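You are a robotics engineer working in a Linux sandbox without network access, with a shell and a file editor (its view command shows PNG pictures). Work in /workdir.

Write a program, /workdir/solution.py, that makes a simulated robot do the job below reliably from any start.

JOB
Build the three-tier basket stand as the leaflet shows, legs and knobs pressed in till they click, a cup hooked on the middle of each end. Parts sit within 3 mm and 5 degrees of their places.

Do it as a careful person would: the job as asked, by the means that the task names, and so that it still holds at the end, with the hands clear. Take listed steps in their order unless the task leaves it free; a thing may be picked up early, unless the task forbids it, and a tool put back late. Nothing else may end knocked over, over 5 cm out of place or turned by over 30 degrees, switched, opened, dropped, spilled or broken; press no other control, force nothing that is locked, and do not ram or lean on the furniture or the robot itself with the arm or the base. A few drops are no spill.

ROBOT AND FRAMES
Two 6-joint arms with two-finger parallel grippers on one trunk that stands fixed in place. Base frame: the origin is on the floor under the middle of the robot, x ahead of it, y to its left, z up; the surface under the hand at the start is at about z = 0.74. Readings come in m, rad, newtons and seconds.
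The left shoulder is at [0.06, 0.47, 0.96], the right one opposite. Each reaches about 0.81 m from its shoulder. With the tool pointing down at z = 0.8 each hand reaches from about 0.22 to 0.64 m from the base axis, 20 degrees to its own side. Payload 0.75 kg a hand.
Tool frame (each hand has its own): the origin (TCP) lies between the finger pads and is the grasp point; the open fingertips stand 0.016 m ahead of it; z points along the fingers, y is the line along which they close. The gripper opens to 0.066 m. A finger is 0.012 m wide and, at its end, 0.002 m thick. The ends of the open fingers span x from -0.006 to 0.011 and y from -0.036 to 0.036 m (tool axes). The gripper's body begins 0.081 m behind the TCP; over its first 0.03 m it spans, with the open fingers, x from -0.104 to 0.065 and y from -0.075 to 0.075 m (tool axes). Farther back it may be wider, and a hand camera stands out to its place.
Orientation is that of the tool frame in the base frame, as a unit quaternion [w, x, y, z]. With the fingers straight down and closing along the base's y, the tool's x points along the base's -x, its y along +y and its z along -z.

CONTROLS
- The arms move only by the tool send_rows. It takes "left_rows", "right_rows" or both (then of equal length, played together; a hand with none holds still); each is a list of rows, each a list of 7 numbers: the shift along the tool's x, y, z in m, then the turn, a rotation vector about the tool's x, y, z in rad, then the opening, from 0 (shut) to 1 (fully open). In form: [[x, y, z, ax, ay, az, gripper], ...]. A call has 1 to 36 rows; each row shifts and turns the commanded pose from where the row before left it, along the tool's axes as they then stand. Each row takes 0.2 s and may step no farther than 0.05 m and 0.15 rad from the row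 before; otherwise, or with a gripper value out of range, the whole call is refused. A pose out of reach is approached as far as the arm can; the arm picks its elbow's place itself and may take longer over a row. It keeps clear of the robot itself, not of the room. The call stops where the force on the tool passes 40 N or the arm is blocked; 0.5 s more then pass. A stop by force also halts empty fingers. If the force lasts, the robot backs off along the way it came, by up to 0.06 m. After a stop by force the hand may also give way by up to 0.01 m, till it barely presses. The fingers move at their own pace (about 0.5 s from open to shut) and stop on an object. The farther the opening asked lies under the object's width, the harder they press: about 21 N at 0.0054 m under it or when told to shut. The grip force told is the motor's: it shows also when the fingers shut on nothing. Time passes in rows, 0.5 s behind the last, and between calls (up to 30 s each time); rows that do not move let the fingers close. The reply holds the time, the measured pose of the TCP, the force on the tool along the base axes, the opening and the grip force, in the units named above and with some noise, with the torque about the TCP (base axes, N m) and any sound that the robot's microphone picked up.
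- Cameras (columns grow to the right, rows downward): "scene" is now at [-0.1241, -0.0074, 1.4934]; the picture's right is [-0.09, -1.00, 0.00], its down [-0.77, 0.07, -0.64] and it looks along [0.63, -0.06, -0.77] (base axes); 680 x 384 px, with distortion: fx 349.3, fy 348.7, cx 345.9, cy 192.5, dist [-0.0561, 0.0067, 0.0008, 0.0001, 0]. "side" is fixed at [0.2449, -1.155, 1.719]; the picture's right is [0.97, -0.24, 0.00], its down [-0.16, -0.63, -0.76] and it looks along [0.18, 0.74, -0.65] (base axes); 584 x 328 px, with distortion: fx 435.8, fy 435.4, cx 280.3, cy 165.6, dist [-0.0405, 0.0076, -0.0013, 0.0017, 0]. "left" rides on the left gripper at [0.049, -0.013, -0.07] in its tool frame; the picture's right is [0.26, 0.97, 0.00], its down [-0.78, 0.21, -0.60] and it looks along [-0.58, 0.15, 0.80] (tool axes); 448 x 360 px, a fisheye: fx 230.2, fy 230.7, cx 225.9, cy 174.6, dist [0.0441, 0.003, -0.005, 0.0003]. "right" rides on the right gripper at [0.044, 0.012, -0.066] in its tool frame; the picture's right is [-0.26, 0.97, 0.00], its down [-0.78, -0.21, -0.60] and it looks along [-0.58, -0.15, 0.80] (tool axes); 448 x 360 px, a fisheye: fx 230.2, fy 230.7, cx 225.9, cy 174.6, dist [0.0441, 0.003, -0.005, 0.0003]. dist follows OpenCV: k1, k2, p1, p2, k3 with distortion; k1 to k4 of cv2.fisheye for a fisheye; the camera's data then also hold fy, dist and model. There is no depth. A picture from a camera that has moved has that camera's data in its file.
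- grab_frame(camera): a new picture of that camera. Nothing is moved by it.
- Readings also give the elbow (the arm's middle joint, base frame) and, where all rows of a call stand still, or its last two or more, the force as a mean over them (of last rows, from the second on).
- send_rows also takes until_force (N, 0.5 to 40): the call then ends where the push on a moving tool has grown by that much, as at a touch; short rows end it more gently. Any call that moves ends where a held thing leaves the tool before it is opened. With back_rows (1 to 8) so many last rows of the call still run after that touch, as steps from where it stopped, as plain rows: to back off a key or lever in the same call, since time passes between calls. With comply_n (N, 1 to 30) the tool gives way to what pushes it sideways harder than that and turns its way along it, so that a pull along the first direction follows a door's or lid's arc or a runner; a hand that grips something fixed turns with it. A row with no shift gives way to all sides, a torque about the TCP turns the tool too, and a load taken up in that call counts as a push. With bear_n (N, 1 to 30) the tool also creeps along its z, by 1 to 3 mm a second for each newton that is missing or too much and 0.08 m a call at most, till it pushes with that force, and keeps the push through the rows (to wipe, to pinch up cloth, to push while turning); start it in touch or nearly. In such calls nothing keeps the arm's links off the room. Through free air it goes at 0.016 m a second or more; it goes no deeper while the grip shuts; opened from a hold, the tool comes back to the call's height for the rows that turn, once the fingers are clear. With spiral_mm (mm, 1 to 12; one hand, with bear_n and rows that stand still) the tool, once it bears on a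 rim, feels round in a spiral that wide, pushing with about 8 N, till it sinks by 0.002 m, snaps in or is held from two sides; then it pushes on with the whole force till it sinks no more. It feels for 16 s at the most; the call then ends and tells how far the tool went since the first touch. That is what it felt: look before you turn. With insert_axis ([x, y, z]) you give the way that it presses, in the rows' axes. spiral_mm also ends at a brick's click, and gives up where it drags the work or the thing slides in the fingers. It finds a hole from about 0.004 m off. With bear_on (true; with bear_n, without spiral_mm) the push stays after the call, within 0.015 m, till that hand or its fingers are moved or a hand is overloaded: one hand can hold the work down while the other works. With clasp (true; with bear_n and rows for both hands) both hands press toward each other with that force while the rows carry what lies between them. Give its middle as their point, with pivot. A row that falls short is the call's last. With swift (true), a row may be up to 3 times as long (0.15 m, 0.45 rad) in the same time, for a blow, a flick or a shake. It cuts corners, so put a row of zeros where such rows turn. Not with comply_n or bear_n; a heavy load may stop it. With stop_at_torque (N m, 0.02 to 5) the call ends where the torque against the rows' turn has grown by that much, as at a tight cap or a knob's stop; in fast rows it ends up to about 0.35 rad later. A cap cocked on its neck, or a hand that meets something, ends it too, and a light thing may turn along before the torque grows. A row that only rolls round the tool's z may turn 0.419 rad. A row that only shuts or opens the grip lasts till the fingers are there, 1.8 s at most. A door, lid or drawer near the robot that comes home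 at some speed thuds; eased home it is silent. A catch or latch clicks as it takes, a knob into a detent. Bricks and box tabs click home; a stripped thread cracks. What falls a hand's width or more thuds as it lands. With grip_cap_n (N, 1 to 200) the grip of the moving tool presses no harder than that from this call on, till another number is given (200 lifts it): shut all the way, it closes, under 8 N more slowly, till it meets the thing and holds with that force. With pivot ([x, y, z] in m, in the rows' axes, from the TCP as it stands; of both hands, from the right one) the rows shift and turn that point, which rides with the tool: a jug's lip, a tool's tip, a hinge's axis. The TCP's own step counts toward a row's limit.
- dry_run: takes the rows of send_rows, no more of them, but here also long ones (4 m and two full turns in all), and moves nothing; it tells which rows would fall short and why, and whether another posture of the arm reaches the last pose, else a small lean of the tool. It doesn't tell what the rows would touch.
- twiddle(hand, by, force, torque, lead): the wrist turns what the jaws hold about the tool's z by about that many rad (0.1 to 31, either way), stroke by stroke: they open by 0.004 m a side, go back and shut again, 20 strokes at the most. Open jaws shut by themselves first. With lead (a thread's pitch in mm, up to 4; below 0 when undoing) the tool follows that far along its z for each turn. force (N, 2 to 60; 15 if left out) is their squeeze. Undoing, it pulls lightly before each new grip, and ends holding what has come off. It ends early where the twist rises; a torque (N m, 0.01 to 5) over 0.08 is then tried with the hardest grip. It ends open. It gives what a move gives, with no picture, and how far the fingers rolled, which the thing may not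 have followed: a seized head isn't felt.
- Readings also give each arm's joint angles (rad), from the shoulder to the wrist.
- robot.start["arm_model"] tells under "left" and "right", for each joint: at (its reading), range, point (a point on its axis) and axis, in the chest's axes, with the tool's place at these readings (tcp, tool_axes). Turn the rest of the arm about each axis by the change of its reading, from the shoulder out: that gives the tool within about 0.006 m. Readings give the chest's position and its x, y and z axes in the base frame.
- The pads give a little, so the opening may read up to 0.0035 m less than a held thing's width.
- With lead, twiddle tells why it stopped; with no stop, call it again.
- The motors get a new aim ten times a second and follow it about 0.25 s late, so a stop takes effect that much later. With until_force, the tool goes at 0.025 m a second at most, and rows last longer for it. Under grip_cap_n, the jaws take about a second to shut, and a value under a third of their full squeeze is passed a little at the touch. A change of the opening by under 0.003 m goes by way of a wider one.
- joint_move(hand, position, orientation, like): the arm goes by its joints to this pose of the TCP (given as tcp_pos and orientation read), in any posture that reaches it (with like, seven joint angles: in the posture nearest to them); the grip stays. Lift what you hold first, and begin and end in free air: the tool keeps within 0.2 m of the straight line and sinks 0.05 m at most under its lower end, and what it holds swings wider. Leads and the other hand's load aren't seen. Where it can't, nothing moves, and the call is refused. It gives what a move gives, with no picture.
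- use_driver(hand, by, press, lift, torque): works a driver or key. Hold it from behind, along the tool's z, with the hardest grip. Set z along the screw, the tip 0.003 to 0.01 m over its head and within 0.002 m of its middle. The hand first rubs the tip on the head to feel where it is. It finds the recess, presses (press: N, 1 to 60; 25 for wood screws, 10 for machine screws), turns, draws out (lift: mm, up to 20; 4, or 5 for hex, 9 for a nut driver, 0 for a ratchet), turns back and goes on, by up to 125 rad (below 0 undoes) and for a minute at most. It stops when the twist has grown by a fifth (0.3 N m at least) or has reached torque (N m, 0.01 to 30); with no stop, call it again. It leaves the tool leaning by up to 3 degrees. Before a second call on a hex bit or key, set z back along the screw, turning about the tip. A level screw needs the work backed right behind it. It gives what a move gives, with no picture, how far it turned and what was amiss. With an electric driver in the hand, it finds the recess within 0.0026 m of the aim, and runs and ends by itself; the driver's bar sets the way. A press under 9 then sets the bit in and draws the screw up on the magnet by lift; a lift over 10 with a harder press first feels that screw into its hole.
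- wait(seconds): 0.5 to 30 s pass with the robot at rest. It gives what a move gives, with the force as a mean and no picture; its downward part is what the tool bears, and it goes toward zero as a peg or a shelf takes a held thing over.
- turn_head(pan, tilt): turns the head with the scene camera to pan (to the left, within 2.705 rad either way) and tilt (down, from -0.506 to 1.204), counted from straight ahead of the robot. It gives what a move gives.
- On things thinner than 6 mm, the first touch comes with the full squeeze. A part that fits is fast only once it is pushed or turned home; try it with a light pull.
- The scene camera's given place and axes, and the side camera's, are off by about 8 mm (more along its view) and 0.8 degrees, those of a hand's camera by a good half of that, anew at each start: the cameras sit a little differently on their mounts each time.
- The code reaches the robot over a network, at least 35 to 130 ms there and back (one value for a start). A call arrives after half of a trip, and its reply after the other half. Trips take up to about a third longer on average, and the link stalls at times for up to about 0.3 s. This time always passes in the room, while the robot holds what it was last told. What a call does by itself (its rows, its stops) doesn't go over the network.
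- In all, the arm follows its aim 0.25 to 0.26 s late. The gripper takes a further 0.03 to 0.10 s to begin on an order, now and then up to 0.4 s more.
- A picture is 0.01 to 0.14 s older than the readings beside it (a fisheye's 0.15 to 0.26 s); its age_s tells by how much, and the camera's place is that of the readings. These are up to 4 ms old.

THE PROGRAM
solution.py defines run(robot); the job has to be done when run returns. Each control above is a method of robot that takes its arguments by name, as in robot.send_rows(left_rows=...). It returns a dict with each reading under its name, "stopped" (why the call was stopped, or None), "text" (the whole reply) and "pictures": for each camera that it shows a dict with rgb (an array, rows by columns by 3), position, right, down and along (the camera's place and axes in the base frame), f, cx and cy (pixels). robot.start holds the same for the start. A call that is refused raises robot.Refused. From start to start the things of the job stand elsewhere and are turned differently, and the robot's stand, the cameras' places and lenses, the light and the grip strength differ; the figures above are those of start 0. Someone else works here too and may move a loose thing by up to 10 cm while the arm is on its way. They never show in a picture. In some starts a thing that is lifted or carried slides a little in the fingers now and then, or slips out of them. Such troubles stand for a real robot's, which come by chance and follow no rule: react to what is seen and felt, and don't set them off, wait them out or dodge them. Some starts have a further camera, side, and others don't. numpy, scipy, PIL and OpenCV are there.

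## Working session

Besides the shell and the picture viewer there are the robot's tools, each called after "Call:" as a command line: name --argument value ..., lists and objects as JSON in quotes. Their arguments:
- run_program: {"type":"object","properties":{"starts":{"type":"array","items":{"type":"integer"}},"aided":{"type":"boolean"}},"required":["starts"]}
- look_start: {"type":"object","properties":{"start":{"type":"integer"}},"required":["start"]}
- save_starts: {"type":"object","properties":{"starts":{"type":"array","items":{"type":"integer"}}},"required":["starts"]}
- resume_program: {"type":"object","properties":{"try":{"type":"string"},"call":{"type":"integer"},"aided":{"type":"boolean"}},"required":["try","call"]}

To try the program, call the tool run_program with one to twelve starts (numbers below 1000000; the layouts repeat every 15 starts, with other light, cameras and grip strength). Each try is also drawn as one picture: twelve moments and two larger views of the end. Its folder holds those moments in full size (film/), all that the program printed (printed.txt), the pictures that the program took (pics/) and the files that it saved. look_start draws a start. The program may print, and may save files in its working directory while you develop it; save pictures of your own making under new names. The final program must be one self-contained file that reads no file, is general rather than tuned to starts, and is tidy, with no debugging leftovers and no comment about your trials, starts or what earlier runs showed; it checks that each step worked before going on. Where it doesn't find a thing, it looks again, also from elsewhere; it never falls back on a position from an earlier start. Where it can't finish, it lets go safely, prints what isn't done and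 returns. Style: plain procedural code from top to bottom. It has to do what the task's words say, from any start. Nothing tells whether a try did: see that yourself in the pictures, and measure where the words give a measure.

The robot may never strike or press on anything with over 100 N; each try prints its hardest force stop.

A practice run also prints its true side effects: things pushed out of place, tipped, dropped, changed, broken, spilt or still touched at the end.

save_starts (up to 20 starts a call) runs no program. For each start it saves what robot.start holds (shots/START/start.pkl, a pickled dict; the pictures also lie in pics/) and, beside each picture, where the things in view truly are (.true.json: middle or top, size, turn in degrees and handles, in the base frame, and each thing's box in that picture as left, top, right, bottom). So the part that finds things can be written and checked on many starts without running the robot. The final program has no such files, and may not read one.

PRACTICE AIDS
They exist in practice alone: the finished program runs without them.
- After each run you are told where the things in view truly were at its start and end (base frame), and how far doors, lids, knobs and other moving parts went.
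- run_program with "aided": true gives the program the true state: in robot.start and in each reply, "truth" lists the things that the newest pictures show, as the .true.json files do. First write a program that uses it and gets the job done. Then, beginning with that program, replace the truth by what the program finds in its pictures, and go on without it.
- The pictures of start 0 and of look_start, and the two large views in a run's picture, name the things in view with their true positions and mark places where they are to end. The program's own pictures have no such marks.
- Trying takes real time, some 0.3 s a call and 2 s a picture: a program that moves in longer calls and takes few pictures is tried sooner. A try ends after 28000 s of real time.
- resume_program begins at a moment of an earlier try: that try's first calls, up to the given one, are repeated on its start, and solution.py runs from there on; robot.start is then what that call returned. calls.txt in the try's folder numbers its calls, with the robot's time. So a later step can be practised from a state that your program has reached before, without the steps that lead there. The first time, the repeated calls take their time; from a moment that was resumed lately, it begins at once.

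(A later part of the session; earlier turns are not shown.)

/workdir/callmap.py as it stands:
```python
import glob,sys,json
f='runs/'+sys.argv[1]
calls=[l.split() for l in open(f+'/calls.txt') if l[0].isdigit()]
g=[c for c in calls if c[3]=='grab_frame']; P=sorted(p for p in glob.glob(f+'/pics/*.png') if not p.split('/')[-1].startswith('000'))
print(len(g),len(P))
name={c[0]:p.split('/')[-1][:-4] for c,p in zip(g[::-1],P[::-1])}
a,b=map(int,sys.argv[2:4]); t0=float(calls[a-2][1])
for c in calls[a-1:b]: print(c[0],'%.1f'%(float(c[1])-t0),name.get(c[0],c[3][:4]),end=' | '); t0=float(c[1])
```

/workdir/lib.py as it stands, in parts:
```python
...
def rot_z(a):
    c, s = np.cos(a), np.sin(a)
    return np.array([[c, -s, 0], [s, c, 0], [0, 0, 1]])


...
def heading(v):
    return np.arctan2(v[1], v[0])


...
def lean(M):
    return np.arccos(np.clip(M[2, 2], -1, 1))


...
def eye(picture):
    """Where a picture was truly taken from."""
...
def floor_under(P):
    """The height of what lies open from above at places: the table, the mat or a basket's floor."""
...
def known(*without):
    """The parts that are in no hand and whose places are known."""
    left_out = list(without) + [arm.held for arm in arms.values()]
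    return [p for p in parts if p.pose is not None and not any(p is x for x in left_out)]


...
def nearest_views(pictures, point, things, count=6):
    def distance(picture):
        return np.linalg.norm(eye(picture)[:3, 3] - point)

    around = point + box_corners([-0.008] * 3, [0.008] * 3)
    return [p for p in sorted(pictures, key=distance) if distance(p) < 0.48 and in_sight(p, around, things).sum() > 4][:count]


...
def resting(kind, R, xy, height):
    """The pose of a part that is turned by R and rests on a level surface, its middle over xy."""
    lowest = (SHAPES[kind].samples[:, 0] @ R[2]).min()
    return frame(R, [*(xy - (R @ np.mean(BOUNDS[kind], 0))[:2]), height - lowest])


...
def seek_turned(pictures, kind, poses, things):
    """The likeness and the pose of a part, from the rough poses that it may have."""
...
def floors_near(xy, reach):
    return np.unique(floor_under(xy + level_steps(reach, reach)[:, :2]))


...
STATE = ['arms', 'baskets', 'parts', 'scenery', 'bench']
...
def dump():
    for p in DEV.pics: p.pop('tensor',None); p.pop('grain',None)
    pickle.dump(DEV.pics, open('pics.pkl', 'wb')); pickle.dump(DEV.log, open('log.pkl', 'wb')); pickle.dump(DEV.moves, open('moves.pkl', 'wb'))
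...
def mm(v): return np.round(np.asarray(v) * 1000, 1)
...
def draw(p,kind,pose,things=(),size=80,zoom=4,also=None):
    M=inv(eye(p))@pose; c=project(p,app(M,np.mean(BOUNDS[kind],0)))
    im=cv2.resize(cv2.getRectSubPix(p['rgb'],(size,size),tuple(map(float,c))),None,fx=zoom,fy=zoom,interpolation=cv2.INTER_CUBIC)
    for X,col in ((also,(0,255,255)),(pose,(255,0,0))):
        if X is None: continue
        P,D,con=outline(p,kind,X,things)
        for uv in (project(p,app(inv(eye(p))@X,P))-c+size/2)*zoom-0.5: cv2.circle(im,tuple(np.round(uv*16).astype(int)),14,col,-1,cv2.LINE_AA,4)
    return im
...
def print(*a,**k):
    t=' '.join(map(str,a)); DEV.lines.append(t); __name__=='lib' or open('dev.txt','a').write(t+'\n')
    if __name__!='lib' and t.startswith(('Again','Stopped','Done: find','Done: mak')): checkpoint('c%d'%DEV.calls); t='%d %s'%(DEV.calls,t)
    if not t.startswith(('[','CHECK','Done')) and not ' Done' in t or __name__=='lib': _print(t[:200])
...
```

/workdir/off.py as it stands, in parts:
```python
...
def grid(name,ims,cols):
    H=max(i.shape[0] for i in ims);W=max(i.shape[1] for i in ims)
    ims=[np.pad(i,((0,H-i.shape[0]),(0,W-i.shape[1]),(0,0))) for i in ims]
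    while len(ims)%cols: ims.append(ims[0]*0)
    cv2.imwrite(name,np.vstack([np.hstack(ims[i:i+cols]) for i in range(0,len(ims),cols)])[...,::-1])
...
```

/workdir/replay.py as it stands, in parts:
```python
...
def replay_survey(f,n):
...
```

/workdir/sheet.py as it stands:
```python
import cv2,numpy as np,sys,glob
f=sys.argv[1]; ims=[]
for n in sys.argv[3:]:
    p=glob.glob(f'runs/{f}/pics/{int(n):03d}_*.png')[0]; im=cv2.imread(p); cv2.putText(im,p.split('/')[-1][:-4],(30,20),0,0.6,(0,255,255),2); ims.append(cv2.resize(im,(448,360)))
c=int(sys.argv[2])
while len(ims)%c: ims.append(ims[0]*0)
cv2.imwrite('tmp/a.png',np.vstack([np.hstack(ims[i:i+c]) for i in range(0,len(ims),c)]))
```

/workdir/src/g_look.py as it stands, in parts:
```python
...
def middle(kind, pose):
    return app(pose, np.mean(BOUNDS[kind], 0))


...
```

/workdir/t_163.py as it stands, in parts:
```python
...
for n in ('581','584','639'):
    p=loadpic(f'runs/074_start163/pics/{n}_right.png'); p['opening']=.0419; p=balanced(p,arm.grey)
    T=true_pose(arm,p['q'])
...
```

```bash
cd /workdir && python3 callmap.py 074_start159 66 274 | tr '|' '\n' | grep "_" | awk '{printf "%s:%s ", $1,$3}'; echo; sed -n '/^def seek/,/^def [a-z_]*(/p' src/g_look.py | head -70; sed -n '/^def free_spots/,/^def hand_over/p' src/h_job.py
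```

```text
66:082_right 68:084_right 70:087_right 74:092_right 83:102_right 85:105_right 87:107_right 101:123_right 111:134_right 113:136_right 115:139_right 132:158_right 143:170_right 145:172_right 147:174_right 162:191_left 172:201_left 178:208_right 180:210_right 182:213_right 184:215_right 187:219_left 190:222_left 200:233_left 202:235_left 204:237_left 224:259_right 228:263_left 230:265_left 239:275_left 242:278_right 245:281_right 258:295_right 268:306_right 273:311_right 
def seek(pictures, kind, pose, things):
    """The likeness and the pose of a part that stands upright about there."""
    pose = best_shift(pictures, kind, pose, things, level_steps(0.007, 0.0015))[1]
    pose = refine(pictures, kind, pose, things, [0.003] * 3 + [1e-5] * 3)
    return (agreement(pictures, kind, [pose], things)[0] if kind == "holder" else likeness(pictures, kind, pose, things)), pose


def seek_turned(pictures, kind, poses, things):
def free_spots(part, room):
    """Lists of poses in which a small part can rest well clear of all else: standing, and lying."""
    size = np.linalg.norm(np.ptp(BOUNDS[part.kind], axis=0)[:3 if part.kind == "leg" else 2]) / 2
    flat = sum(cv2.erode(area.astype(np.uint8), disc(2 * size + 0.04)) for area in (bench.mat, bench.table & ~bench.mat)) > 0
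    spots = [xy for xy in MAP[::7, ::7][flat[::7, ::7]]
             if (np.linalg.norm(room[:, :2] - xy, axis=1) - room[:, 3]).min() > size + 0.028]
    turns = [rot_z(k * np.pi / 4) for k in range(8)]
    standing = [resting(part.kind, R, xy, ground(xy)) for xy in spots for R in (turns if part.kind == "cup" else turns[:1])]
    if part.kind == "leg":
        standing = [moved(h.pose, 0.001 * EZ) for h in known() if h.kind == "holder"
                    and all(apart(h.pose, p.pose) > 0.02 for p in known(part) if p.kind != "holder")]
    sides = FALLEN[part.kind][:4 if part.kind == "cup" else 1]
    return standing, [resting(part.kind, R @ side, xy, ground(xy)) for xy in spots for R in turns for side in sides]


def stop_over(part, takings, settings, later):
    """One of the takings, and a place to which it brings a part so that one of the settings can take it on. Or None."""
    def remoteness(pose):
        reach = [min(np.linalg.norm(pose[:2, 3] - h.arm.shoulder[:2]) for h in (some[0], some[-1]))
                 for some in (takings, settings)]
        return max(*reach, 0.5) + 0.2 * apart(pose, part.pose)

    room = obstacles(part)
    for spots in free_spots(part, np.vstack([room, later])) if takings and settings else ():
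        plans = []
        for pose in sorted(spots, key=remoteness)[:240]:
            first = serving(takings, part, pose, room)
            second = first and serving(settings, part, pose, later)
            if second:
                plans.append((first[0].cost + second[0].cost, first[0], pose))
            if len(plans) == 12:
                break
        if plans:
            return min(plans, key=lambda plan: plan[0])[1:]
    return None


def takings_of(part, squeeze=0.0):
    """The holds by which a part can be picked up, if the fingers may brush its neighbours by so much."""
    if carrier() is not None:
        return [present_hold(carrier())]
    room = obstacles(part)
    choices = serving(holds(part), part, part.pose, room - [0, 0, 0, squeeze])
    return [h for h in choices if not between_pads(h.stance @ h.grasp.pose, h.grasp.opening, room)]


def nudges(part):
    """Hands and poses from which shut fingertips can push a part to where it can be gripped, and the way to go."""
    room, own, centre = obstacles(part), placed(BALLS[part.kind], part.pose), middle(part.kind, part.pose)
    least, everything = min(0, spacing(own, room)) - 0.002, obstacles()
    for length, k in itertools.product((0.035, 0.07, 0.13, 0.2), range(24)):
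        along = rot_z(k * np.pi / 12) @ EX
        swept = [own + np.r_[distance * along, 0] for distance in np.linspace(0.1, 1, 10) * length]
        if not all(spacing(P, room) > least and ground(P).max() <= ground(own).max() for P in swept):
            continue
        if bench.table[map_cell(swept[-1])].all() and serving(holds(part), part, moved(part.pose, 0.7 * length * along), room):
            behind = centre - (((centre - own[:, :3]) @ along + own[:, 3]).max() + 0.011) * along
            behind[2], way = floor_under(behind) + 0.005, (length + 0.008) * along
            for arm, turn, tilt in itertools.product(arms.values(), (0, -0.5, 0.5, -1, 1), (0.15, 0.45, 0.75, 1.0)):
                R = pointing(heading(behind - arm.shoulder) + turn, tilt)
                M = frame(R, behind - R @ NAIL_END)
                passed = [(M, everything), (moved(M, 0.04 * EZ), everything), (moved(M, way / 2), room), (moved(M, way), room)]
                if all(strain(arm, W) < 1.5 and clearance(W, 0, things) > 0 for W, things in passed):
                    yield arm, M, way


def nudge(part, arm, start, way):
    """Sets the shut fingertips down behind a part and pushes it along."""
    park(other(arm))
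    set_grip(arm, 0)
    travel(arm, moved(start, 0.04 * EZ))
    advance(arm, start, 0.007, 0.006)
    lose(part, moved(part.pose, way))
    advance(arm, moved(start, way), 0.012, 0.02)
    slide(arm, moved(true_pose(arm), 0.05 * EZ - 0.01 * unit(way)))


def relay(part, settings, later):
    """Moves a small part to a place from which one of the settings can take it on, or at least to a better one."""
    for squeeze in (0, 0.003, 0.006):
        takings = takings_of(part, squeeze)
        for wanted in (settings, [h for h in holds(part) if h.cost < 1], holds(part)):
            plan = stop_over(part, takings, wanted, later)
            if plan is not None:
                log("relay", part, *plan)
                take(part, plan[0])
                return set_down(plan[0].arm, plan[1])
    for plan in nudges(part) if carrier() is None else ():
        log("drag", plan[0].name, plan[1][:3, 3], plan[2])
        return nudge(part, *plan)
    raise GiveUp("no hand can bring the %s to its place" % part.name)


def hand_over(basket, takings, goal):
```

```bash
cd /workdir && cat > t_163b.py <<'E'
from replay import *
f='runs/074_start163'; load=replay_survey(f,163)
for p in parts:
    if p.kind=='cup': print(mm(middle('cup',p.pose)),np.degrees(lean(p.pose)))
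pickle.dump({k: getattr(L,k) for k in STATE},open('tmp/ck163.pkl','wb'))
E
python3 t_163b.py | tail -8; sed -n '/^def seek_turned/,/^def floors_near/p' src/g_look.py; python3 sheet.py 074_start159 4 191 201 208 210 213 215 219 222 233 235 237 259
```

```text
[0] found leg 0.74[517.  88. 750.]/0 0.73[515. 228. 752.]/0 0.71[515. 182. 752.]/0 0.70[516. 135. 752.]/0 0.62[ 517. -204.  750.]/0 0.58[ 517. -251.  751.]/0 0.57[ 517. -298.  752.]/0 0.57[ 518. -345.
[0] found cup 0.81[334.  56. 749.]/2 0.51[ 596. -383.  740.]/23
[0] found knob 0.80[ 271. -181.  749.]/0 0.74[352. -38. 748.]/0 0.69[ 248. -224.  740.]/0 0.54[ 248. -226.  745.]/0 0.53[ 252. -265.  740.]/0 0.42[ 254. -262.  743.]/0 0.39[ 272. -177.  741.]/0 0.11x[
[ 585.2 -384.5  760.5] 23.578180243932596
[333.7  52.5 771.8] 2.8861602327020868
def seek_turned(pictures, kind, poses, things):
    """The likeness and the pose of a part, from the rough poses that it may have."""
    reaches = (9, 6, 4) if kind == "cup" else (4, 3)
    tried = [refine(pictures[:3], kind, pose, things, [0.012, 0.012, 0.005, 0.1, 0.1, 0.3], reaches=reaches) for pose in poses]
    best = sorted(tried, key=lambda pose: -agreement(pictures[:3], kind, [pose], things)[0])[:2]
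    best += [pose @ HALF_TURNS[kind] for pose in best]
    best = [refine(pictures, kind, pose, things, [0.006] * 3 + [0.1] * 3, reaches=(5, 3, 3, 2)) for pose in best]
    return max(((likeness(pictures, kind, pose, things), pose) for pose in best), key=lambda found: found[0])


def find_basket(colour, height):
    """Looks round with the head for a basket that stands so high. Gives its rough pose, or None."""
    for arm in arms.values():
        park(arm)
    for pan in (0, 0.45, -0.45):
        note(robot.turn_head(pan=pan, tilt=0.88))
        note(robot.wait(seconds=0.5))
        pose = spot_basket(grab("scene"), colour, height)
        if pose is not None:
            return pose
    return None


def tour(arm, centre):
    """Poses from which a hand's camera sees its half of the table."""
    poses = []
    for x, y, tilt in ((-0.14, 0.44, -0.2), (0.08, 0.44, 0.25), (0.08, 0.22, 0.3), (-0.14, 0.22, -0.1), (-0.15, 0.02, 0.1)):
        point = centre + [x, -arm.side * y, 0]
        choices = [view_pose(arm, point, heading(point - arm.shoulder), tilt + more, 0.3) for more in (0, 0.15, 0.3, 0.45)]
        poses += [M for M in choices if strain(arm, M) < 0.6][:1]
    return poses


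def varied_views(arm, point, count, chance):
    """Poses that see a point from all kinds of sides."""
    poses = []
    for _ in range(3000):
        M = view_pose(arm, point, heading(point - arm.shoulder) + chance.uniform(-0.9, 0.9), chance.uniform(-0.2, 0.8),
                      chance.uniform(0.19, 0.3), chance.uniform(-1, 1) * (1.3 if len(poses) % 2 else 0.3))
        corners = app(M, HAND_CORNERS)
        lowest, farthest = min(M[2, 3] - 0.015, corners[:, 2].min()), corners[:, 0].max()
        if strain(arm, M) < 1.2 and lowest > TABLE_HEIGHT + 0.14 and farthest < baskets["pink"].pose[0, 3] + 0.12:
            poses.append(M)
        if len(poses) == count:
            break
    return poses


def trusted(sighting):
    """Whether enough of a basket was matched to rule out a slip along its grid."""
    if sighting is None or sighting.count[0] < 30:
        return False
    return sighting.count[1] > 0 or sighting.count[2] >= 4 or (baskets[sighting.colour].fitted and sighting.surprise < 0.005)


def measure_arms(chance):
    """Both hands look over the table; their pictures give the arms' errors and the baskets' places."""
    taken, centre = {name: [] for name in arms}, baskets["pink"].pose[:3, 3]
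    for arm in arms.values():
        own = min((baskets["yellow"], baskets["green"]), key=lambda b: np.linalg.norm(b.pose[:3, 3] - arm.shoulder))
        arm.grey = np.ones(3)
        for M in varied_views(arm, own.pose[:3, 3], 2, chance) + tour(arm, centre) + varied_views(arm, centre, 7, chance):
            if go_to(arm, M):
                taken[arm.name].append(snap(arm))
        park(arm)
        if not taken[arm.name] or not find_mount(arm, taken[arm.name]):
            raise GiveUp("the %s camera doesn't show its fingers" % arm.name)
    for _ in range(2):
        for arm in arms.values():
            arm.grey = mat_colour(taken[arm.name])
        pictures = [balanced(picture, arm.grey) for arm in arms.values() for picture in taken[arm.name]]
        sightings = [see_basket(p, b.colour, b.pose) for p in pictures for b in baskets.values()
                     if np.linalg.norm(eye(p)[:3, 3] - b.pose[:3, 3]) < 0.42]
        sightings = [s for s in sightings if trusted(s)]
        if any(sum(s.picture["hand"] == name for s in sightings) < 4 for name in arms):
            raise GiveUp("the hands' cameras don't see the baskets")
        calibrate(sightings)
    return pictures


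# ---------------------------------------------------------------- finding the parts

FALLEN = {"leg": [rot_y(1.605), rot_y(1.15), rot_y(2.0)], "knob": [rot_y(t) for t in (np.pi / 2, 1.0, 2.05, 2.6, np.pi)],
          "cup": [rot_y(-np.pi / 2), rot(EX * np.pi / 2), rot(-EX * np.pi / 2), rot_y(1.31), rot_y(3.21)]}
SURE = 0.42


def floors_near(xy, reach):
```

View /workdir/tmp/a.png

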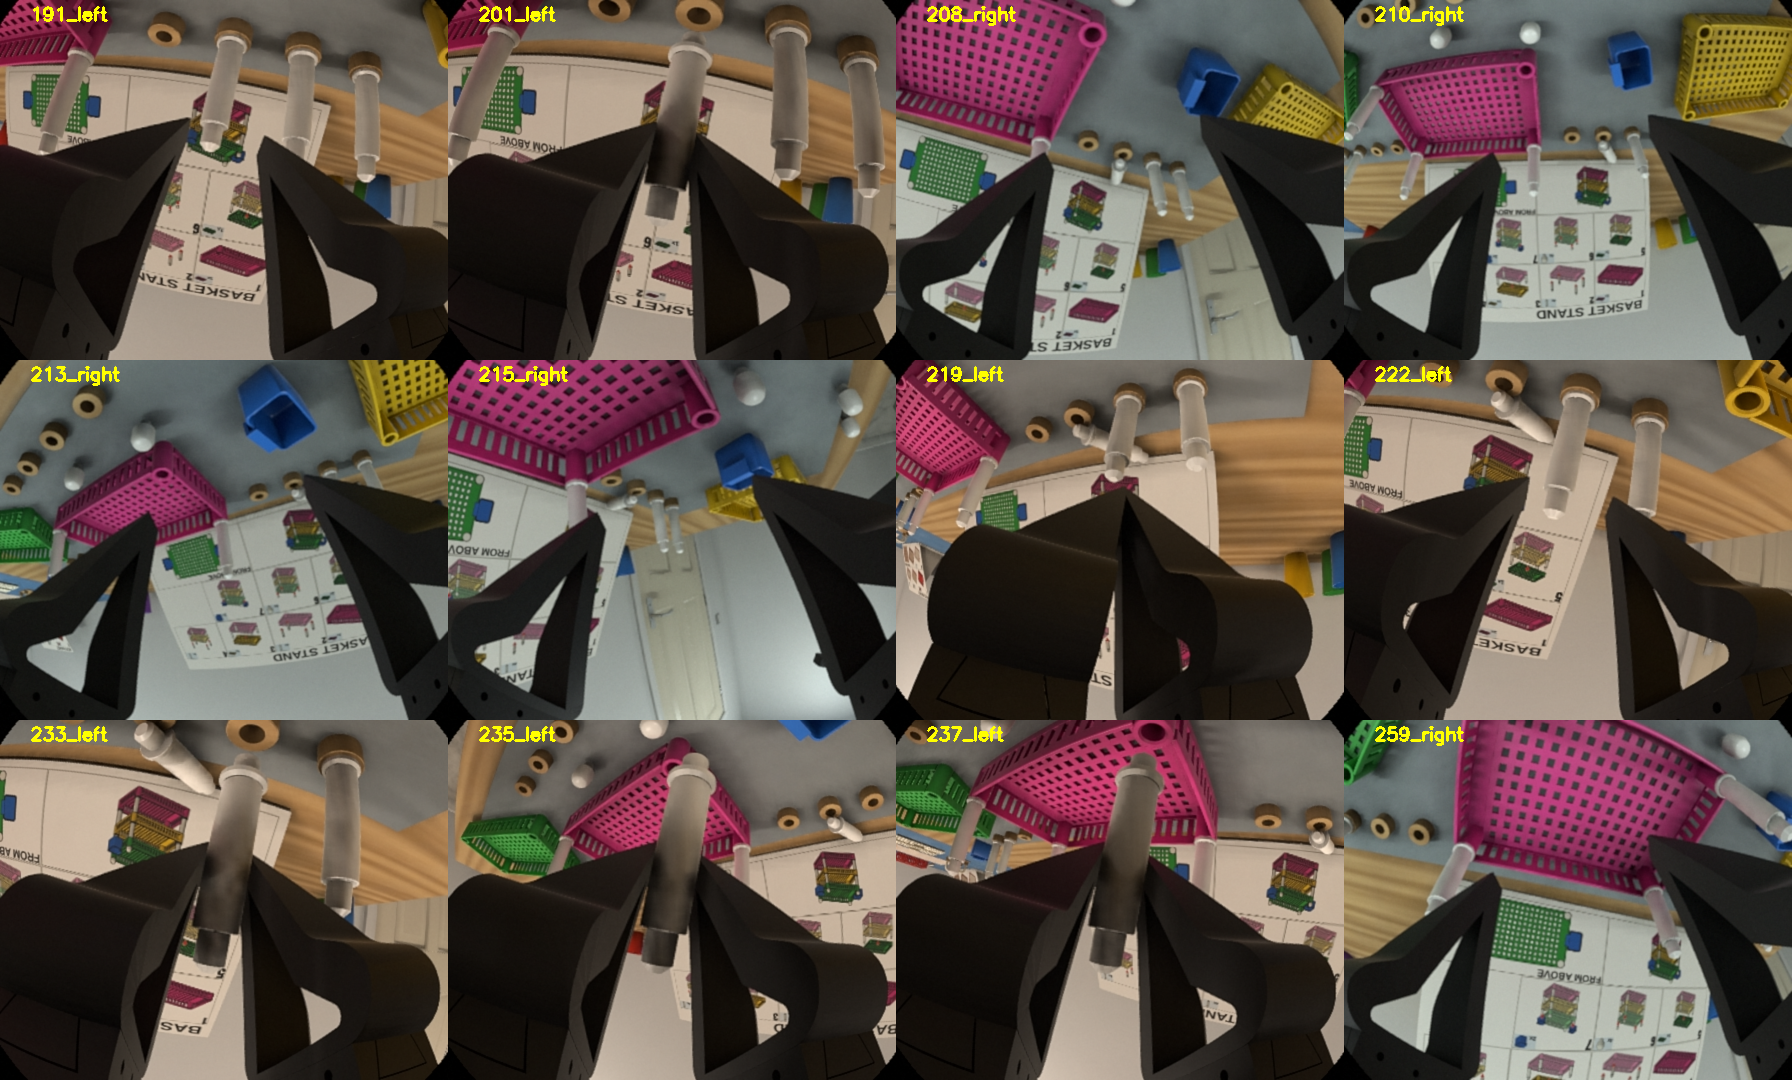

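```bash
cd /workdir && sed -n 60,330p src/e_plan.py
```

```text
ROBOT_BODY = np.vstack([balls(lattice([0, -0.55, 0], [0, 0.55, 0], 0.02) + [DECK_FRONT - 0.03, 0, DECK_TOP - 0.03], 0.03),
                        balls([[0.06, -0.47, 0.89], [0.06, 0.47, 0.89]], 0.13)])


def new_part(kind, pose, colour=None):
    name = (colour + " " if colour else "") + kind
    part = SimpleNamespace(kind=kind, pose=pose, colour=colour, name=name, fitted=False, taken_from=pose)
    parts.append(part)
    return part


def lose(part, place):
    """Notes that a part's place isn't known any more, and where to seek it first."""
    part.pose, part.last, part.fitted = None, place, False


def placed(shape, pose):
    return np.c_[app(pose, shape[:, :3]), shape[:, 3]]


def known(*without):
    """The parts that are in no hand and whose places are known."""
    left_out = list(without) + [arm.held for arm in arms.values()]
    return [p for p in parts if p.pose is not None and not any(p is x for x in left_out)]


def obstacles(*without):
    """Balls that cover what stands in the room."""
    return np.vstack([ROBOT_BODY] + scenery + [placed(BALLS[p.kind], p.pose) for p in known(*without)])


def spacing(some, others):
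    """The least gap between two sets of balls; below zero where they overlap."""
    return (cdist(some[:, :3], others[:, :3]) - some[:, 3:] - others[:, 3]).min()


def box(low, high):
    """The six planes of a box; a point's height over the highest is its distance."""
    return np.c_[np.vstack([np.eye(3), -np.eye(3)]), np.r_[np.negative(high), low]]


def box_corners(low, high):
    return np.array(list(itertools.product(*zip(low, high))), float)


def finger(opening, s):
    planes = np.array([[1, 0, 0.2, -0.0122], [-1, 0, 0.35, -0.0067], [0, s, 0.42, -0.0082 - opening / 2],
                       [0, -s, 0, opening / 2], [0, 0, 1, -0.015], [0, 0, -1, -0.081]])
    return planes / np.linalg.norm(planes[:, :3], axis=1, keepdims=True)


HAND_BOXES = [([-0.104, -0.075, -0.125], [0.065, 0.075, -0.081]), ([0.03, -0.025, -0.081], [0.06, 0.025, -0.06]),
              ([-0.045, -0.045, -0.24], [0.045, 0.045, -0.125])]
HAND_PLANES = [box(*b) for b in HAND_BOXES]
HAND_CORNERS = np.vstack([box_corners(*b) for b in HAND_BOXES])
BODY_MARGIN = 0.004
CUP_BOXES = [([*-CUP_HALF, 0], [*CUP_HALF, CUP_HEIGHT]), ([0, -0.014, 0.03], [HOOK_REACH, 0.014, CUP_HEIGHT])]


def clearance(M, opening, room, load=None):
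    """How far the hand at a true pose stays from the room; load is a held part and its pose in the tool."""
    P = app(inv(M), room[:, :3])
    near = np.abs(P + [0, 0, 0.06]).max(1) - room[:, 3] < (0.21 if load is None or load[0].kind != "basket" else 0.33)
    P, radius = np.c_[P[near], np.ones(near.sum())], room[near, 3]
    shapes = [finger(opening, 1), finger(opening, -1)] + [p + [0, 0, 0, -BODY_MARGIN] for p in HAND_PLANES]
    corners = [HAND_CORNERS, box_corners([-0.002, -opening / 2, 0.015], [0.01, opening / 2, 0.015])]
    if load is not None:
        shapes += [box(*bounds) @ inv(load[1]) for bounds in (CUP_BOXES if load[0].kind == "cup" else [BOUNDS[load[0].kind]])]
        corners.append(app(load[1], box_corners(*BOUNDS[load[0].kind])))
    corners = app(M, np.vstack(corners))
    heights = corners[:, 2] - np.where(corners[:, 0] < DECK_FRONT, DECK_TOP, ground(corners))
    return ((np.array(shapes) @ P.T).max(1) - radius).min(initial=heights.min())


def between_pads(M, opening, room):
    """Whether the fingers would shut on something of the room."""
    return (abs(app(inv(M), room[:, :3]) - [0.0035, 0, 0.0025]) < [0.0075, opening / 2, 0.0125]).all(1).any()


def arm_balls(arm, M):
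    """Balls that cover an arm whose tool has the true pose M."""
    points = chain(arm, ik(arm, M))[1]
    return np.vstack([balls(np.linspace(points[2], points[3], 7), 0.05), balls(np.linspace(points[3], M[:3, 3], 6), 0.05),
                      balls(app(M, HAND_CORNERS[:8] * [0.7, 0.7, 1]), 0.04)])


def surroundings(arm):
    """Balls that cover the room and the other arm with its load."""
    partner, M = other(arm), true_pose(other(arm))
    load = [] if partner.held is None else [placed(BALLS[partner.held.kind], M @ partner.in_hand)]
    return np.vstack([obstacles(), arm_balls(partner, M)] + load)


def load_of(arm):
    return None if arm.held is None else (arm.held, arm.in_hand)


# ---------------------------------------------------------------- planning

PAD, FINGERTIP, NAIL, NAIL_END = np.array([[0.003, 0, 0], [0.004, 0, 0.0095], [0.004, 0, 0.011], [0.007, 0, 0.0135]])


def new_grasp(point, azimuth, tilt, width, opening, cost, at=PAD, rough=False):
    """A grasp: the tool's pose in the part's frame, the width held, and the opening with which to come and go.

    A rough one is good only for carrying a fallen part into the open.
    """
    R = pointing(azimuth, tilt)
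    return SimpleNamespace(pose=frame(R, point - R @ at), at=at, width=width, opening=opening, cost=cost, rough=rough)


def askew_grasp(azimuth, tilt):
    """A rough grasp of a lying knob from any side."""
    askew = abs(np.sin(azimuth))
    grasp = new_grasp(np.array([0.0197 - 0.0047 * askew ** 3, 0, 0.001]), azimuth, tilt, 0.02 + 0.01 * askew,
                      0.032 + 0.012 * askew, 1 + 0.5 * abs(np.sin(2 * azimuth)), NAIL, True)
    grasp.pose = frame(rot_y(-np.pi / 2)) @ grasp.pose
    return grasp


ACROSS, ALONG = (-np.pi / 2, np.pi / 2), (0, np.pi)
GRASPS = {
    "leg": [new_grasp(0.052 * EZ, 0, t, 0.016, 0.034, abs(t - 0.5)) for t in np.arange(0.2, 1.11, 0.1)]
    + [new_grasp(0.052 * EZ, 0, t, 0.016, 0.03, 1.5, NAIL) for t in np.arange(0.8, 1.61, 0.1)]
    + [new_grasp(z * EZ, 0, s * t, 0.02, 0.026, 2 + 20 * abs(z - 0.043), NAIL, True)
       for z in (0.006, 0.024, 0.043, 0.064, 0.079) for s in (-1, 1) for t in np.linspace(0.6, 2.54, 9)],
    "knob": [new_grasp(0.0197 * EZ, 0, t, 0.02, 0.038, 0.5 * abs(t - 0.4), FINGERTIP) for t in np.arange(0, 1.61, 0.1)]
    + [new_grasp(0.0197 * EZ, 0, t, 0.02, 0.034, 1.2, FINGERTIP) for t in (-1.5, -1.3, -1.1, -0.9, -0.7)]
    + [new_grasp(0.018 * EZ, 0, s * t, 0.02, 0.032, 1.5, NAIL, True) for s in (-1, 1) for t in (1.9, 2.2, 2.5, 2.8)]
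    + [askew_grasp(a, t) for a in np.arange(16) * np.pi / 8 for t in (0, 0.35, 0.65, 0.8, 0.95)],
    "basket": [new_grasp([x, s * WALL[1], 0.027], a, t, 0.0027, 0.026, 6 * abs(x) + 0.3 * t)
               for x in (-0.05, -0.025, 0, 0.025, 0.05) for s in (-1, 1) for a in ALONG for t in (0, 0.2, 0.4, 0.6)]
    + [new_grasp([s * WALL[0], y, 0.027], a, t, 0.0027, 0.026, 0.3 + 6 * abs(y) + 0.3 * t)
       for y in (-0.02, 0, 0.02) for s in (-1, 1) for a in ACROSS for t in (0, 0.2, 0.4, 0.6)],
    "cup": [new_grasp([-0.004 * t * np.cos(a), 0, 0.033], a, t, 0.05, 0.066, 0.3 * t)
            for a in ALONG for t in (0, 0.2, 0.4, 0.6, 0.8, 0.95, 1.1)]
    + [new_grasp([0.004, -0.006 * t * np.sin(a), 0.036], a, t, 0.043, 0.06, 0.3 + 0.3 * abs(t) + (t < 0), FINGERTIP)
       for a in ACROSS for t in (-0.7, -0.6, -0.5, 0, 0.2, 0.4, 0.5, 0.6, 0.7, 0.8, 0.95, 1.1)]
    + [new_grasp([0, 0, 0.025], a, t, width, 0.066, 2, FINGERTIP) for azimuths, width in ((ALONG, 0.05), (ACROSS, 0.036))
       for a in azimuths for t in (-2.7, -2.3, -1.9, -1.5, -1.1, 1.0, 1.3, 1.45, 1.6, 2.0, 2.4, 2.75, 3.1)],
}
SPINS = {"leg": 36, "knob": 36, "basket": 2, "cup": 1}


def strain(arm, M):
    """How awkward a true pose is for an arm; infinite if it is out of reach."""
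    q = ik(arm, M)
    room = np.minimum(q - LOWEST, HIGHEST - q)
    if room.min() < 0:
        return np.inf
    return 0.25 * q[3] ** 2 + 0.03 * q[5] ** 2 + np.exp(-room / 0.12).sum()


def backed(M, distance):
    return moved(M, -distance * M[:3, 2])


def best_stance(arm, part, grasp, pose, room):
    """The cost and the part's pose, of all that look alike, at which a grasp is easiest."""
    count, best = SPINS[part.kind], (np.inf, None)
    if grasp.rough and lean(pose) < 0.5:
        return best
    alike = pose @ np.array([frame(rot_z(2 * np.pi * k / count)) for k in range(count)])
    tools = alike @ grasp.pose
    upright = np.flatnonzero((tools[:, 2, 2] < 0.1) & (abs(tools[:, 2, 1]) < 0.5))
    for cost, k in sorted((strain(arm, tools[k]) + 3 * abs(tools[k, 2, 1]), k) for k in upright):
        if cost >= best[0]:
            break
        M = tools[k]
        ways = [M, backed(M, 0.025), backed(M, 0.05), moved(M, 0.025 * EZ)]
        if clearance(M, grasp.opening, room) > 0.001:
            free = min(clearance(W, grasp.opening, room) for W in ways)
            cost = max(strain(arm, W) for W in ways) + 3 * abs(M[2, 1]) + 3 * np.exp(-free / 0.003)
            if free > 0.001 and cost < best[0]:
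                best = cost, alike[k]
    return best


def holds(part):
    """Each hand with each grasp of a part."""
    return [SimpleNamespace(arm=arm, grasp=grasp, cost=grasp.cost, stance=None)
            for arm in arms.values() for grasp in GRASPS[part.kind]]


def present_hold(arm):
    grasp = SimpleNamespace(pose=inv(arm.in_hand), opening=arm.grasp.opening, rough=arm.grasp.rough)
    return SimpleNamespace(arm=arm, grasp=grasp, cost=0, stance=None)


def serving(choices, part, pose, room):
    """Those of some holds that serve at a pose of the part too, the easiest first. Each keeps its first stance."""
    found = []
    for c in choices:
        cost, stance = best_stance(c.arm, part, c.grasp, pose, room)
        if stance is not None:
            stance = stance if c.stance is None else c.stance
            found.append(SimpleNamespace(arm=c.arm, grasp=c.grasp, cost=c.cost + cost, stance=stance))
    return sorted(found, key=lambda c: c.cost)


def free_way(arm, path, room, ends, margin):
    """Whether a way keeps the margin from the room; less will do near ends that have less."""
    for a, b in zip(path, path[1:]):
        for q in np.linspace(a, b, 2 + int(np.abs(b - a).max() / 0.035))[1:]:
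            M = true_pose(arm, q)
            wanted = min(least + 0.25 * np.linalg.norm(M[:3, 3] - place) for place, least in ends)
            if clearance(M, arm.opening, room, load_of(arm)) < min(wanted, margin):
                return False
    return True


def plan_way(arm, goal):
    """Joint angles that lead through free air to the goal's, or None."""
    room, ends, detours = surroundings(arm), [], []
    for q in (arm.q, goal):
        M = true_pose(arm, q)
        ends.append((M[:3, 3], clearance(M, arm.opening, room, load_of(arm)) - 0.004))
        inward = unit((arm.shoulder - M[:3, 3]) * [1, 1, 0])
        stops = [moved(M, up * EZ + back * inward) for up in (0, 0.04, 0.09, 0.15, 0.23, 0.3) for back in (0, 0.05, 0.12, 0.2)]
        stops += [backed(M, 0.06), moved(backed(M, 0.06), 0.1 * EZ), frame(pointing(heading(-inward), 0.7), M[:3, 3] + 0.2 * EZ)]
        detours.append([q] + [readings(arm, stop) for stop in stops[1:] if reachable(arm, stop)])
    narrowest = np.clip(min(ends[0][1], ends[1][1]) + 0.003, -0.002, 0.003)
    for margin in (0.022, 0.012, 0.005, narrowest) if ends[1][1] > -0.006 else ():
        outs = [q for q in detours[0] if free_way(arm, [arm.q, q], room, ends, margin)]
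        ins = [q for q in detours[1] if free_way(arm, [q, goal], room, ends, margin)]
        paths = [[arm.q, a, b, goal] for a in outs for b in ins]
        for path in sorted(paths, key=lambda p: np.linalg.norm(np.diff(p, axis=0) * [1, 1, 1, 0.3, 0.5, 0.2], axis=1).sum()):
            if free_way(arm, path[1:3], room, ends, margin):
                return [b for a, b in zip(path, path[1:]) if np.any(a != b)]
    return None


def go_to(arm, M):
    """Moves the tool round whatever is in the way to a true pose. False if there is no way."""
    goal = readings(arm, M)
    path = plan_way(arm, goal) if reachable(arm, M) else None
    if path is not None:
        follow(arm, path or [goal])
    return path is not None


def travel(arm, M):
    if not go_to(arm, M):
        raise Setback("the %s hand finds no free way" % arm.name)


def park(arm):
    rest = frame(pointing(arm.side * 0.3, 0), [0.33, -arm.side * 0.45, 1.05])
    if apart(true_pose(arm), rest) > 0.03:
        travel(arm, rest)


def seat(basket, corner):
    """The pose of a leg or knob in a basket's tube."""
    return basket.pose @ frame(p=TUBES[corner] - PEG_LENGTH * EZ)


def empty_corners(basket):
    return [c for c in range(4) if all(apart(p.pose, seat(basket, c)) > 0.005 for p in parts if p.fitted)]


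def hanger(basket, end):
    """The pose of a cup that hangs on the middle of a basket's end."""
    return basket.pose @ frame(rot_z(np.pi * (end > 0)), [end * (HALF[0] + CUP_HALF[0] + 0.0005), 0, RIM - 0.0428])
```

```bash
cd /workdir && for f in runs/0[3-7]*_start*/dev.txt; do grep -m1 "found cup" $f | awk -v f=$f '{print f, $0}' ; done | python3 -c "
import sys,re
rows=[]
for l in sys.stdin:
    m=re.findall(r'(\d\.\d\d)x?\[[^\]]*\]/(\d+)',l)[:2]
    for s,t in m: rows.append((float(s),int(t),l.split()[0]))
print(len(rows)); print(sorted(rows)[:14]); print(sorted(rows,key=lambda r:-r[1])[:10])"
cat > t_163c.py <<'E'
from replay import *
import time
f='runs/074_start163'
orig=L.standing_at; keep={}
def spy(pictures,kind,xy):
    if kind=='cup': keep.setdefault('l',[]).append((pictures,xy,known()))
    return orig(pictures,kind,xy)
L.standing_at=spy
replay_survey(f,163)
pictures,xy,things=[k for k in keep['l'] if k[1][0]>0.5][0]
print(xy,floor_under(xy),floors_near(xy,0.02))
for h in floors_near(xy,0.02):
    pics=nearest_views(pictures, middle('cup', resting('cup', np.eye(3), xy, h)), things); print(len(pics))
    t=time.time(); s,M=seek_turned(pics,'cup',[resting('cup',rot_z(a),xy,h) for a in np.arange(10)*np.pi/5],things)
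    print(h,s,np.degrees(lean(M)),mm(middle('cup',M)),time.time()-t)
    for k in range(2):
        s,M=seek_turned(pics,'cup',[resting('cup',rot_z(heading(M[:3,0])),middle('cup',M)[:2],h)],things); print('  again',s,np.degrees(lean(M)),mm(middle('cup',M)))
    grid('tmp/a.png',[draw(p,'cup',M,things) for p in pics],3)
E
python3 t_163c.py | tail -10; sed -n '/^def likeness/,/^def /p;/^def resting/,/^def /p' src/*.py
```

```text
214
[(0.14, 21, 'runs/053_start82/dev.txt'), (0.48, 5, 'runs/045_start44/dev.txt'), (0.52, 40, 'runs/075_start163/dev.txt'), (0.54, 4, 'runs/049_start44/dev.txt'), (0.54, 10, 'runs/048_start44/dev.txt'), (0.56, 9, 'runs/044_start43/dev.txt'), (0.68, 15, 'runs/034_start28/dev.txt'), (0.71, 4, 'runs/053_start85/dev.txt'), (0.72, 171, 'runs/046_start31/dev.txt'), (0.73, 0, 'runs/032_start26/dev.txt'), (0.73, 4, 'runs/050_start53/dev.txt'), (0.73, 13, 'runs/032_start20/dev.txt'), (0.73, 15, 'runs/052_start65/dev.txt'), (0.74, 14, 'runs/053_start80/dev.txt')]
[(0.72, 171, 'runs/046_start31/dev.txt'), (0.79, 89, 'runs/044_start43/dev.txt'), (0.82, 77, 'runs/045_start44/dev.txt'), (0.83, 76, 'runs/048_start44/dev.txt'), (0.83, 76, 'runs/049_start44/dev.txt'), (0.52, 40, 'runs/075_start163/dev.txt'), (0.14, 21, 'runs/053_start82/dev.txt'), (0.77, 20, 'runs/050_start57/dev.txt'), (0.81, 19, 'runs/055_start87/dev.txt'), (0.76, 19, 'runs/072_start147/dev.txt')]
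[0] found knob 0.80[ 271. -181.  749.]/0 0.74[352. -38. 748.]/0 0.69[ 248. -224.  740.]/0 0.54[ 248. -226.  745.]/0 0.53[ 252. -265.  740.]/0 0.42[ 254. -262.  743.]/0 0.39[ 272. -177.  741.]/0 0.11x[
[ 0.6 -0.4] 0.7389209104154191 [0.7 0.7]
4
0.7389209104154191 0.5075296034323519 23.578180243932596 [ 585.2 -384.5  760.5] 0.6777913570404053
  again 0.7954693456998994 13.022103070206862 [ 586.6 -387.4  765.6]
  again 0.7989395897119024 12.993421641019056 [ 586.6 -387.4  765.6]
4
0.7479209104154191 0.6384095612181029 4.127268897955247 [ 585.4 -386.8  764.1] 0.634166955947876
  again 0.795366182341696 13.030360966858149 [ 586.6 -387.4  765.6]
  again 0.7953524842715164 13.030912295832021 [ 586.6 -387.4  765.6]
def resting(kind, R, xy, height):
    """The pose of a part that is turned by R and rests on a level surface, its middle over xy."""
    lowest = (SHAPES[kind].samples[:, 0] @ R[2]).min()
    return frame(R, [*(xy - (R @ np.mean(BOUNDS[kind], 0))[:2]), height - lowest])


HALF_TURNS = {"cup": frame(rot_z(np.pi)), "leg": frame(rot_y(np.pi), LEG_LENGTH * EZ), "knob": frame(rot_y(np.pi), 0.04 * EZ)}


def best_shift(pictures, kind, pose, things, steps):
def likeness(pictures, kind, pose, things):
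    """The agreement of pictures with a part at a pose; nothing if what they show there has another colour."""
    P = app(pose, BALLS[kind][len(BALLS[kind]) // 3:, :3])
    rgb = np.vstack([colours_at(p, P)[in_sight(p, P, things)] for p in pictures] + [np.zeros((0, 3))])
    if len(rgb) == 0:
        return 0
    if kind == "cup" and np.median(blueness(rgb[None])) < 0:
        return 0
    if kind in ("leg", "knob") and (np.median(np.ptp(rgb, axis=1) / (rgb.max(1) + 10)) > 0.29 or np.median(rgb.min(1)) < 40):
        return 0
    return agreement(pictures, kind, [pose], things)[0]


def seek(pictures, kind, pose, things):
```

```bash
cd /workdir && cat t_hand_data.py; cat t_hand6.py; cat edit.py; cat exp22.py; sed -n '/^def see_basket/,/^def /p' src/c_vision.py src/d_calib.py | head -70
```

```text
from off import *
import re
out=[]
for f in sorted(glob.glob('runs/0*_start*')):
    if not (os.path.exists(f+'/log.pkl') and os.path.exists(f+'/dev.txt')): continue
    t=open(f+'/dev.txt').read(); ck=re.findall(r'CHECKPOINT (\S+)',t)
    lines={int(m.group(1)):m.group(0) for m in re.finditer(r'\[(\d+)\] load leg.*',t)}
    ck=[c for c in ck if os.path.exists(f+'/ck_%s.pkl'%c)]
    if not ck or not lines: continue
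    try: logs=pickle.load(open(f+'/log.pkl','rb')); restore(None,f+'/ck_%s.pkl'%ck[-1])
    except Exception as e: print(f,e); continue
    for e in logs:
        if e['what']!='load' or e['kind']!='leg' or e['call'] not in lines: continue
        m=re.search(r'true (\[.*\]) tilt (\d+)/(\d+)',lines[e['call']]); p=e['pic']; a=arms[p['hand']]
        pic={k:v for k,v in p.items() if k not in('truth',)}; pic['rgb']=cv2.imencode('.png',p['rgb'])[1]
        out.append(dict(run=f[5:],call=e['call'],pic=pic,old=e['old'],pose=e['pose'],score=e['score'],tilt=int(m.group(2)) if m else None,tool=true_pose(a,p['q']),mount=a.mount,eye=eye(p)))
print(len(out),sum(o['tilt'] is not None for o in out)); 
import collections; print(collections.Counter(o['run'][:3] for o in out))
pickle.dump(out,open('tmp/hand.pkl','wb'))
from t_hand import *
import multiprocessing as mp
A=[o for o in D if o['tilt'] is not None and o['run'][:3]>='032']+pickle.load(open('tmp/hand154.pkl','rb'))
def measure(o,new):
    picture=setup(o); tool=o['tool']; kind='leg'
    if new: picture['opening']=0.02
    outward = unit(np.cross(EZ, tool[:3, 1]))
    at=NAIL if np.linalg.norm(app(inv(tool)@o['old'],0.052*EZ)-NAIL)<0.004 else PAD
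    axes = frame(np.c_[-outward, tool[:3, 1], np.cross(tool[:3, 1], outward)], app(tool,at))
    steps, found = lattice([-0.001, -0.0015, -0.025 if new else -0.012], [0.001, 0.0015, 0.004], 0.0005) * [2, 1, 1], []
    oddness = np.linalg.norm(steps * [16, 8, 8], axis=1)
    steps, oddness = steps[oddness.argsort()] @ axes[:3, :3].T, np.sort(oddness)
    for turn in np.arange(-9,10)*0.08 if new else np.arange(-4, 5) * 0.08:
        turned = axes @ frame(rot_y(turn)) @ inv(axes) @ o['old']
        merits = agreement([picture], kind, [moved(turned, step) for step in steps], []) - oddness - 0.11*(turn!=0)
        found.append((merits.max(), turn, moved(turned, steps[merits.argmax()])))
    _, turn, pose = max(found, key=lambda f: f[0])
    pose = refine([picture], kind, pose, [], [0.0002, 0.001, 0.001, 0.002, 0.02 if abs(turn)>(0.05 if new else 0) else 0.002, 0.005], axes)
    score = agreement([picture], kind, [pose], [])[0]
    return turn,score,np.degrees(lean(pose)),pose
def both(k): o=A[k]; return o['run'],o['call'],o['tilt'],measure(o,0),measure(o,1)
if __name__=='__main__':
    with mp.Pool(2) as P: R=P.map(both,range(len(A)),8)
    pickle.dump(R,open('tmp/B.pkl','wb'))
    for r in R:
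        if max(abs(r[3][2]-r[2]),abs(r[4][2]-r[2]))>3 or r[4][1]<0.42: print(r[:3],'old %.2f %.2f %.0f'%r[3][:3],'| new %.2f %.2f %.0f'%r[4][:3],'foot diff',mm((r[4][3]-r[3][3])[:3,3]))
    for j in (3,4):
        e=np.array([abs(r[j][2]-r[2]) for r in R if r[2]<=9]); print(len(e),'median %.2f'%np.median(e),[(e>x).sum() for x in (2,3,4,6)])
    d=np.array([(r[4][3]-r[3][3])[:3,3] for r in R if r[2]<=3]); print('foot diff',np.percentile(np.linalg.norm(d[:,:2],axis=1),[50,90,99])*1000,np.percentile(d[:,2],[1,10,50,90,99])*1000)
def sub(f,a,b):
    s=open(f).read(); assert s.count(a)==1,(f,a,s.count(a)); open(f,'w').write(s.replace(a,b))
def between(f,a,b,new):
    s=open(f).read(); i=s.index(a); j=s.index(b,i) if b else len(s); open(f,'w').write(s[:i]+new+s[j:])
def test(r):
    r=Tap(r); DEV.truth=r.start.get('truth'); g=globals()
    real_in, real_check, real_home, real_higher = press_in, check_load, press_home, grip_higher
    S=SimpleNamespace(fake=None,done=set(),place=None,n=int(abs(r.start['left_tcp_pos'][0])*1e4))
    def fake_in(arm,basket,corner):
        key=(basket.colour,corner); S.place=seat(basket,corner); S.basket,S.corner=basket,corner
        if key not in S.done:
            S.done.add(key); S.n+=1
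            if S.n%2 and basket.colour!='green': S.fake=(S.n//2)%4
        real_in(arm,basket,corner)
    def fake_check(arm):
        ok=real_check(arm)
        if S.fake is not None:
            tool=true_pose(arm); outward=unit(np.cross(EZ,tool[:3,1])); axes=frame(np.c_[-outward,tool[:3,1],np.cross(tool[:3,1],outward)],app(tool,arm.grasp.at))
            X=frame(rot_y([.14,-.14,.19,-.19][S.fake])) if arm.held.kind=='leg' else frame(p=[[.006,0,0],[0,.006,0],[-.006,0,0],[0,-.006,0]][S.fake])
            arm.in_hand=inv(tool)@axes@X@inv(axes)@tool@arm.in_hand; print('FAKE',arm.held.kind,S.fake,DEV.calls); S.fake=None
        return ok
    def logged_home(arm):
        ok=real_home(arm); pose=small_part_in_hand(arm)
        print('STANDS' if not ok else '[stands]',arm.held.kind,ok,None if pose is None else mm((true_pose(arm)@pose-seat(S.basket,S.corner))[:3,3]),DEV.calls)
        return ok
    def logged_higher(arm): print('REGRIP',DEV.calls); real_higher(arm)
    g.update(press_in=fake_in,check_load=fake_check,press_home=logged_home,grip_higher=logged_higher)
    del STEPS[5:]; _run(r)
def see_basket(picture, colour, guess):
    """A basket's pose in the camera's frame, from a guess of its pose in the room; or None."""
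    image = paint(picture, colour)
    M = lock_on(picture, image, inv(eye(picture)) @ guess)
    if M is None:
        return None
    for reach in (5, 3):
        P, uv, kind = basket_marks(picture, image, M, reach)
        if len(P) < 10:
            return None
        M, cov, good = pose_from_marks(picture, M, P, uv, np.array([0.35, 0.3, 0.8])[kind, None])
    count = [int((good & (kind == k)).sum()) for k in range(3)]
    return SimpleNamespace(picture=picture, colour=colour, pose=M, cov=cov, count=count, surprise=apart(eye(picture) @ M, guess))
# ---------------------------------------------------------------- calibration

FINGER_OUTLINE = np.array([[0.01405, 0.04446, -0.012], [0.00883, 0.03342, 0.01368],
                           [-0.00108, 0.033, 0.01273], [-0.01778, 0.03749, -0.035]])
TABLE_HEIGHT, MAT_THICKNESS = 0.74, 0.009


def finger_edges():
```

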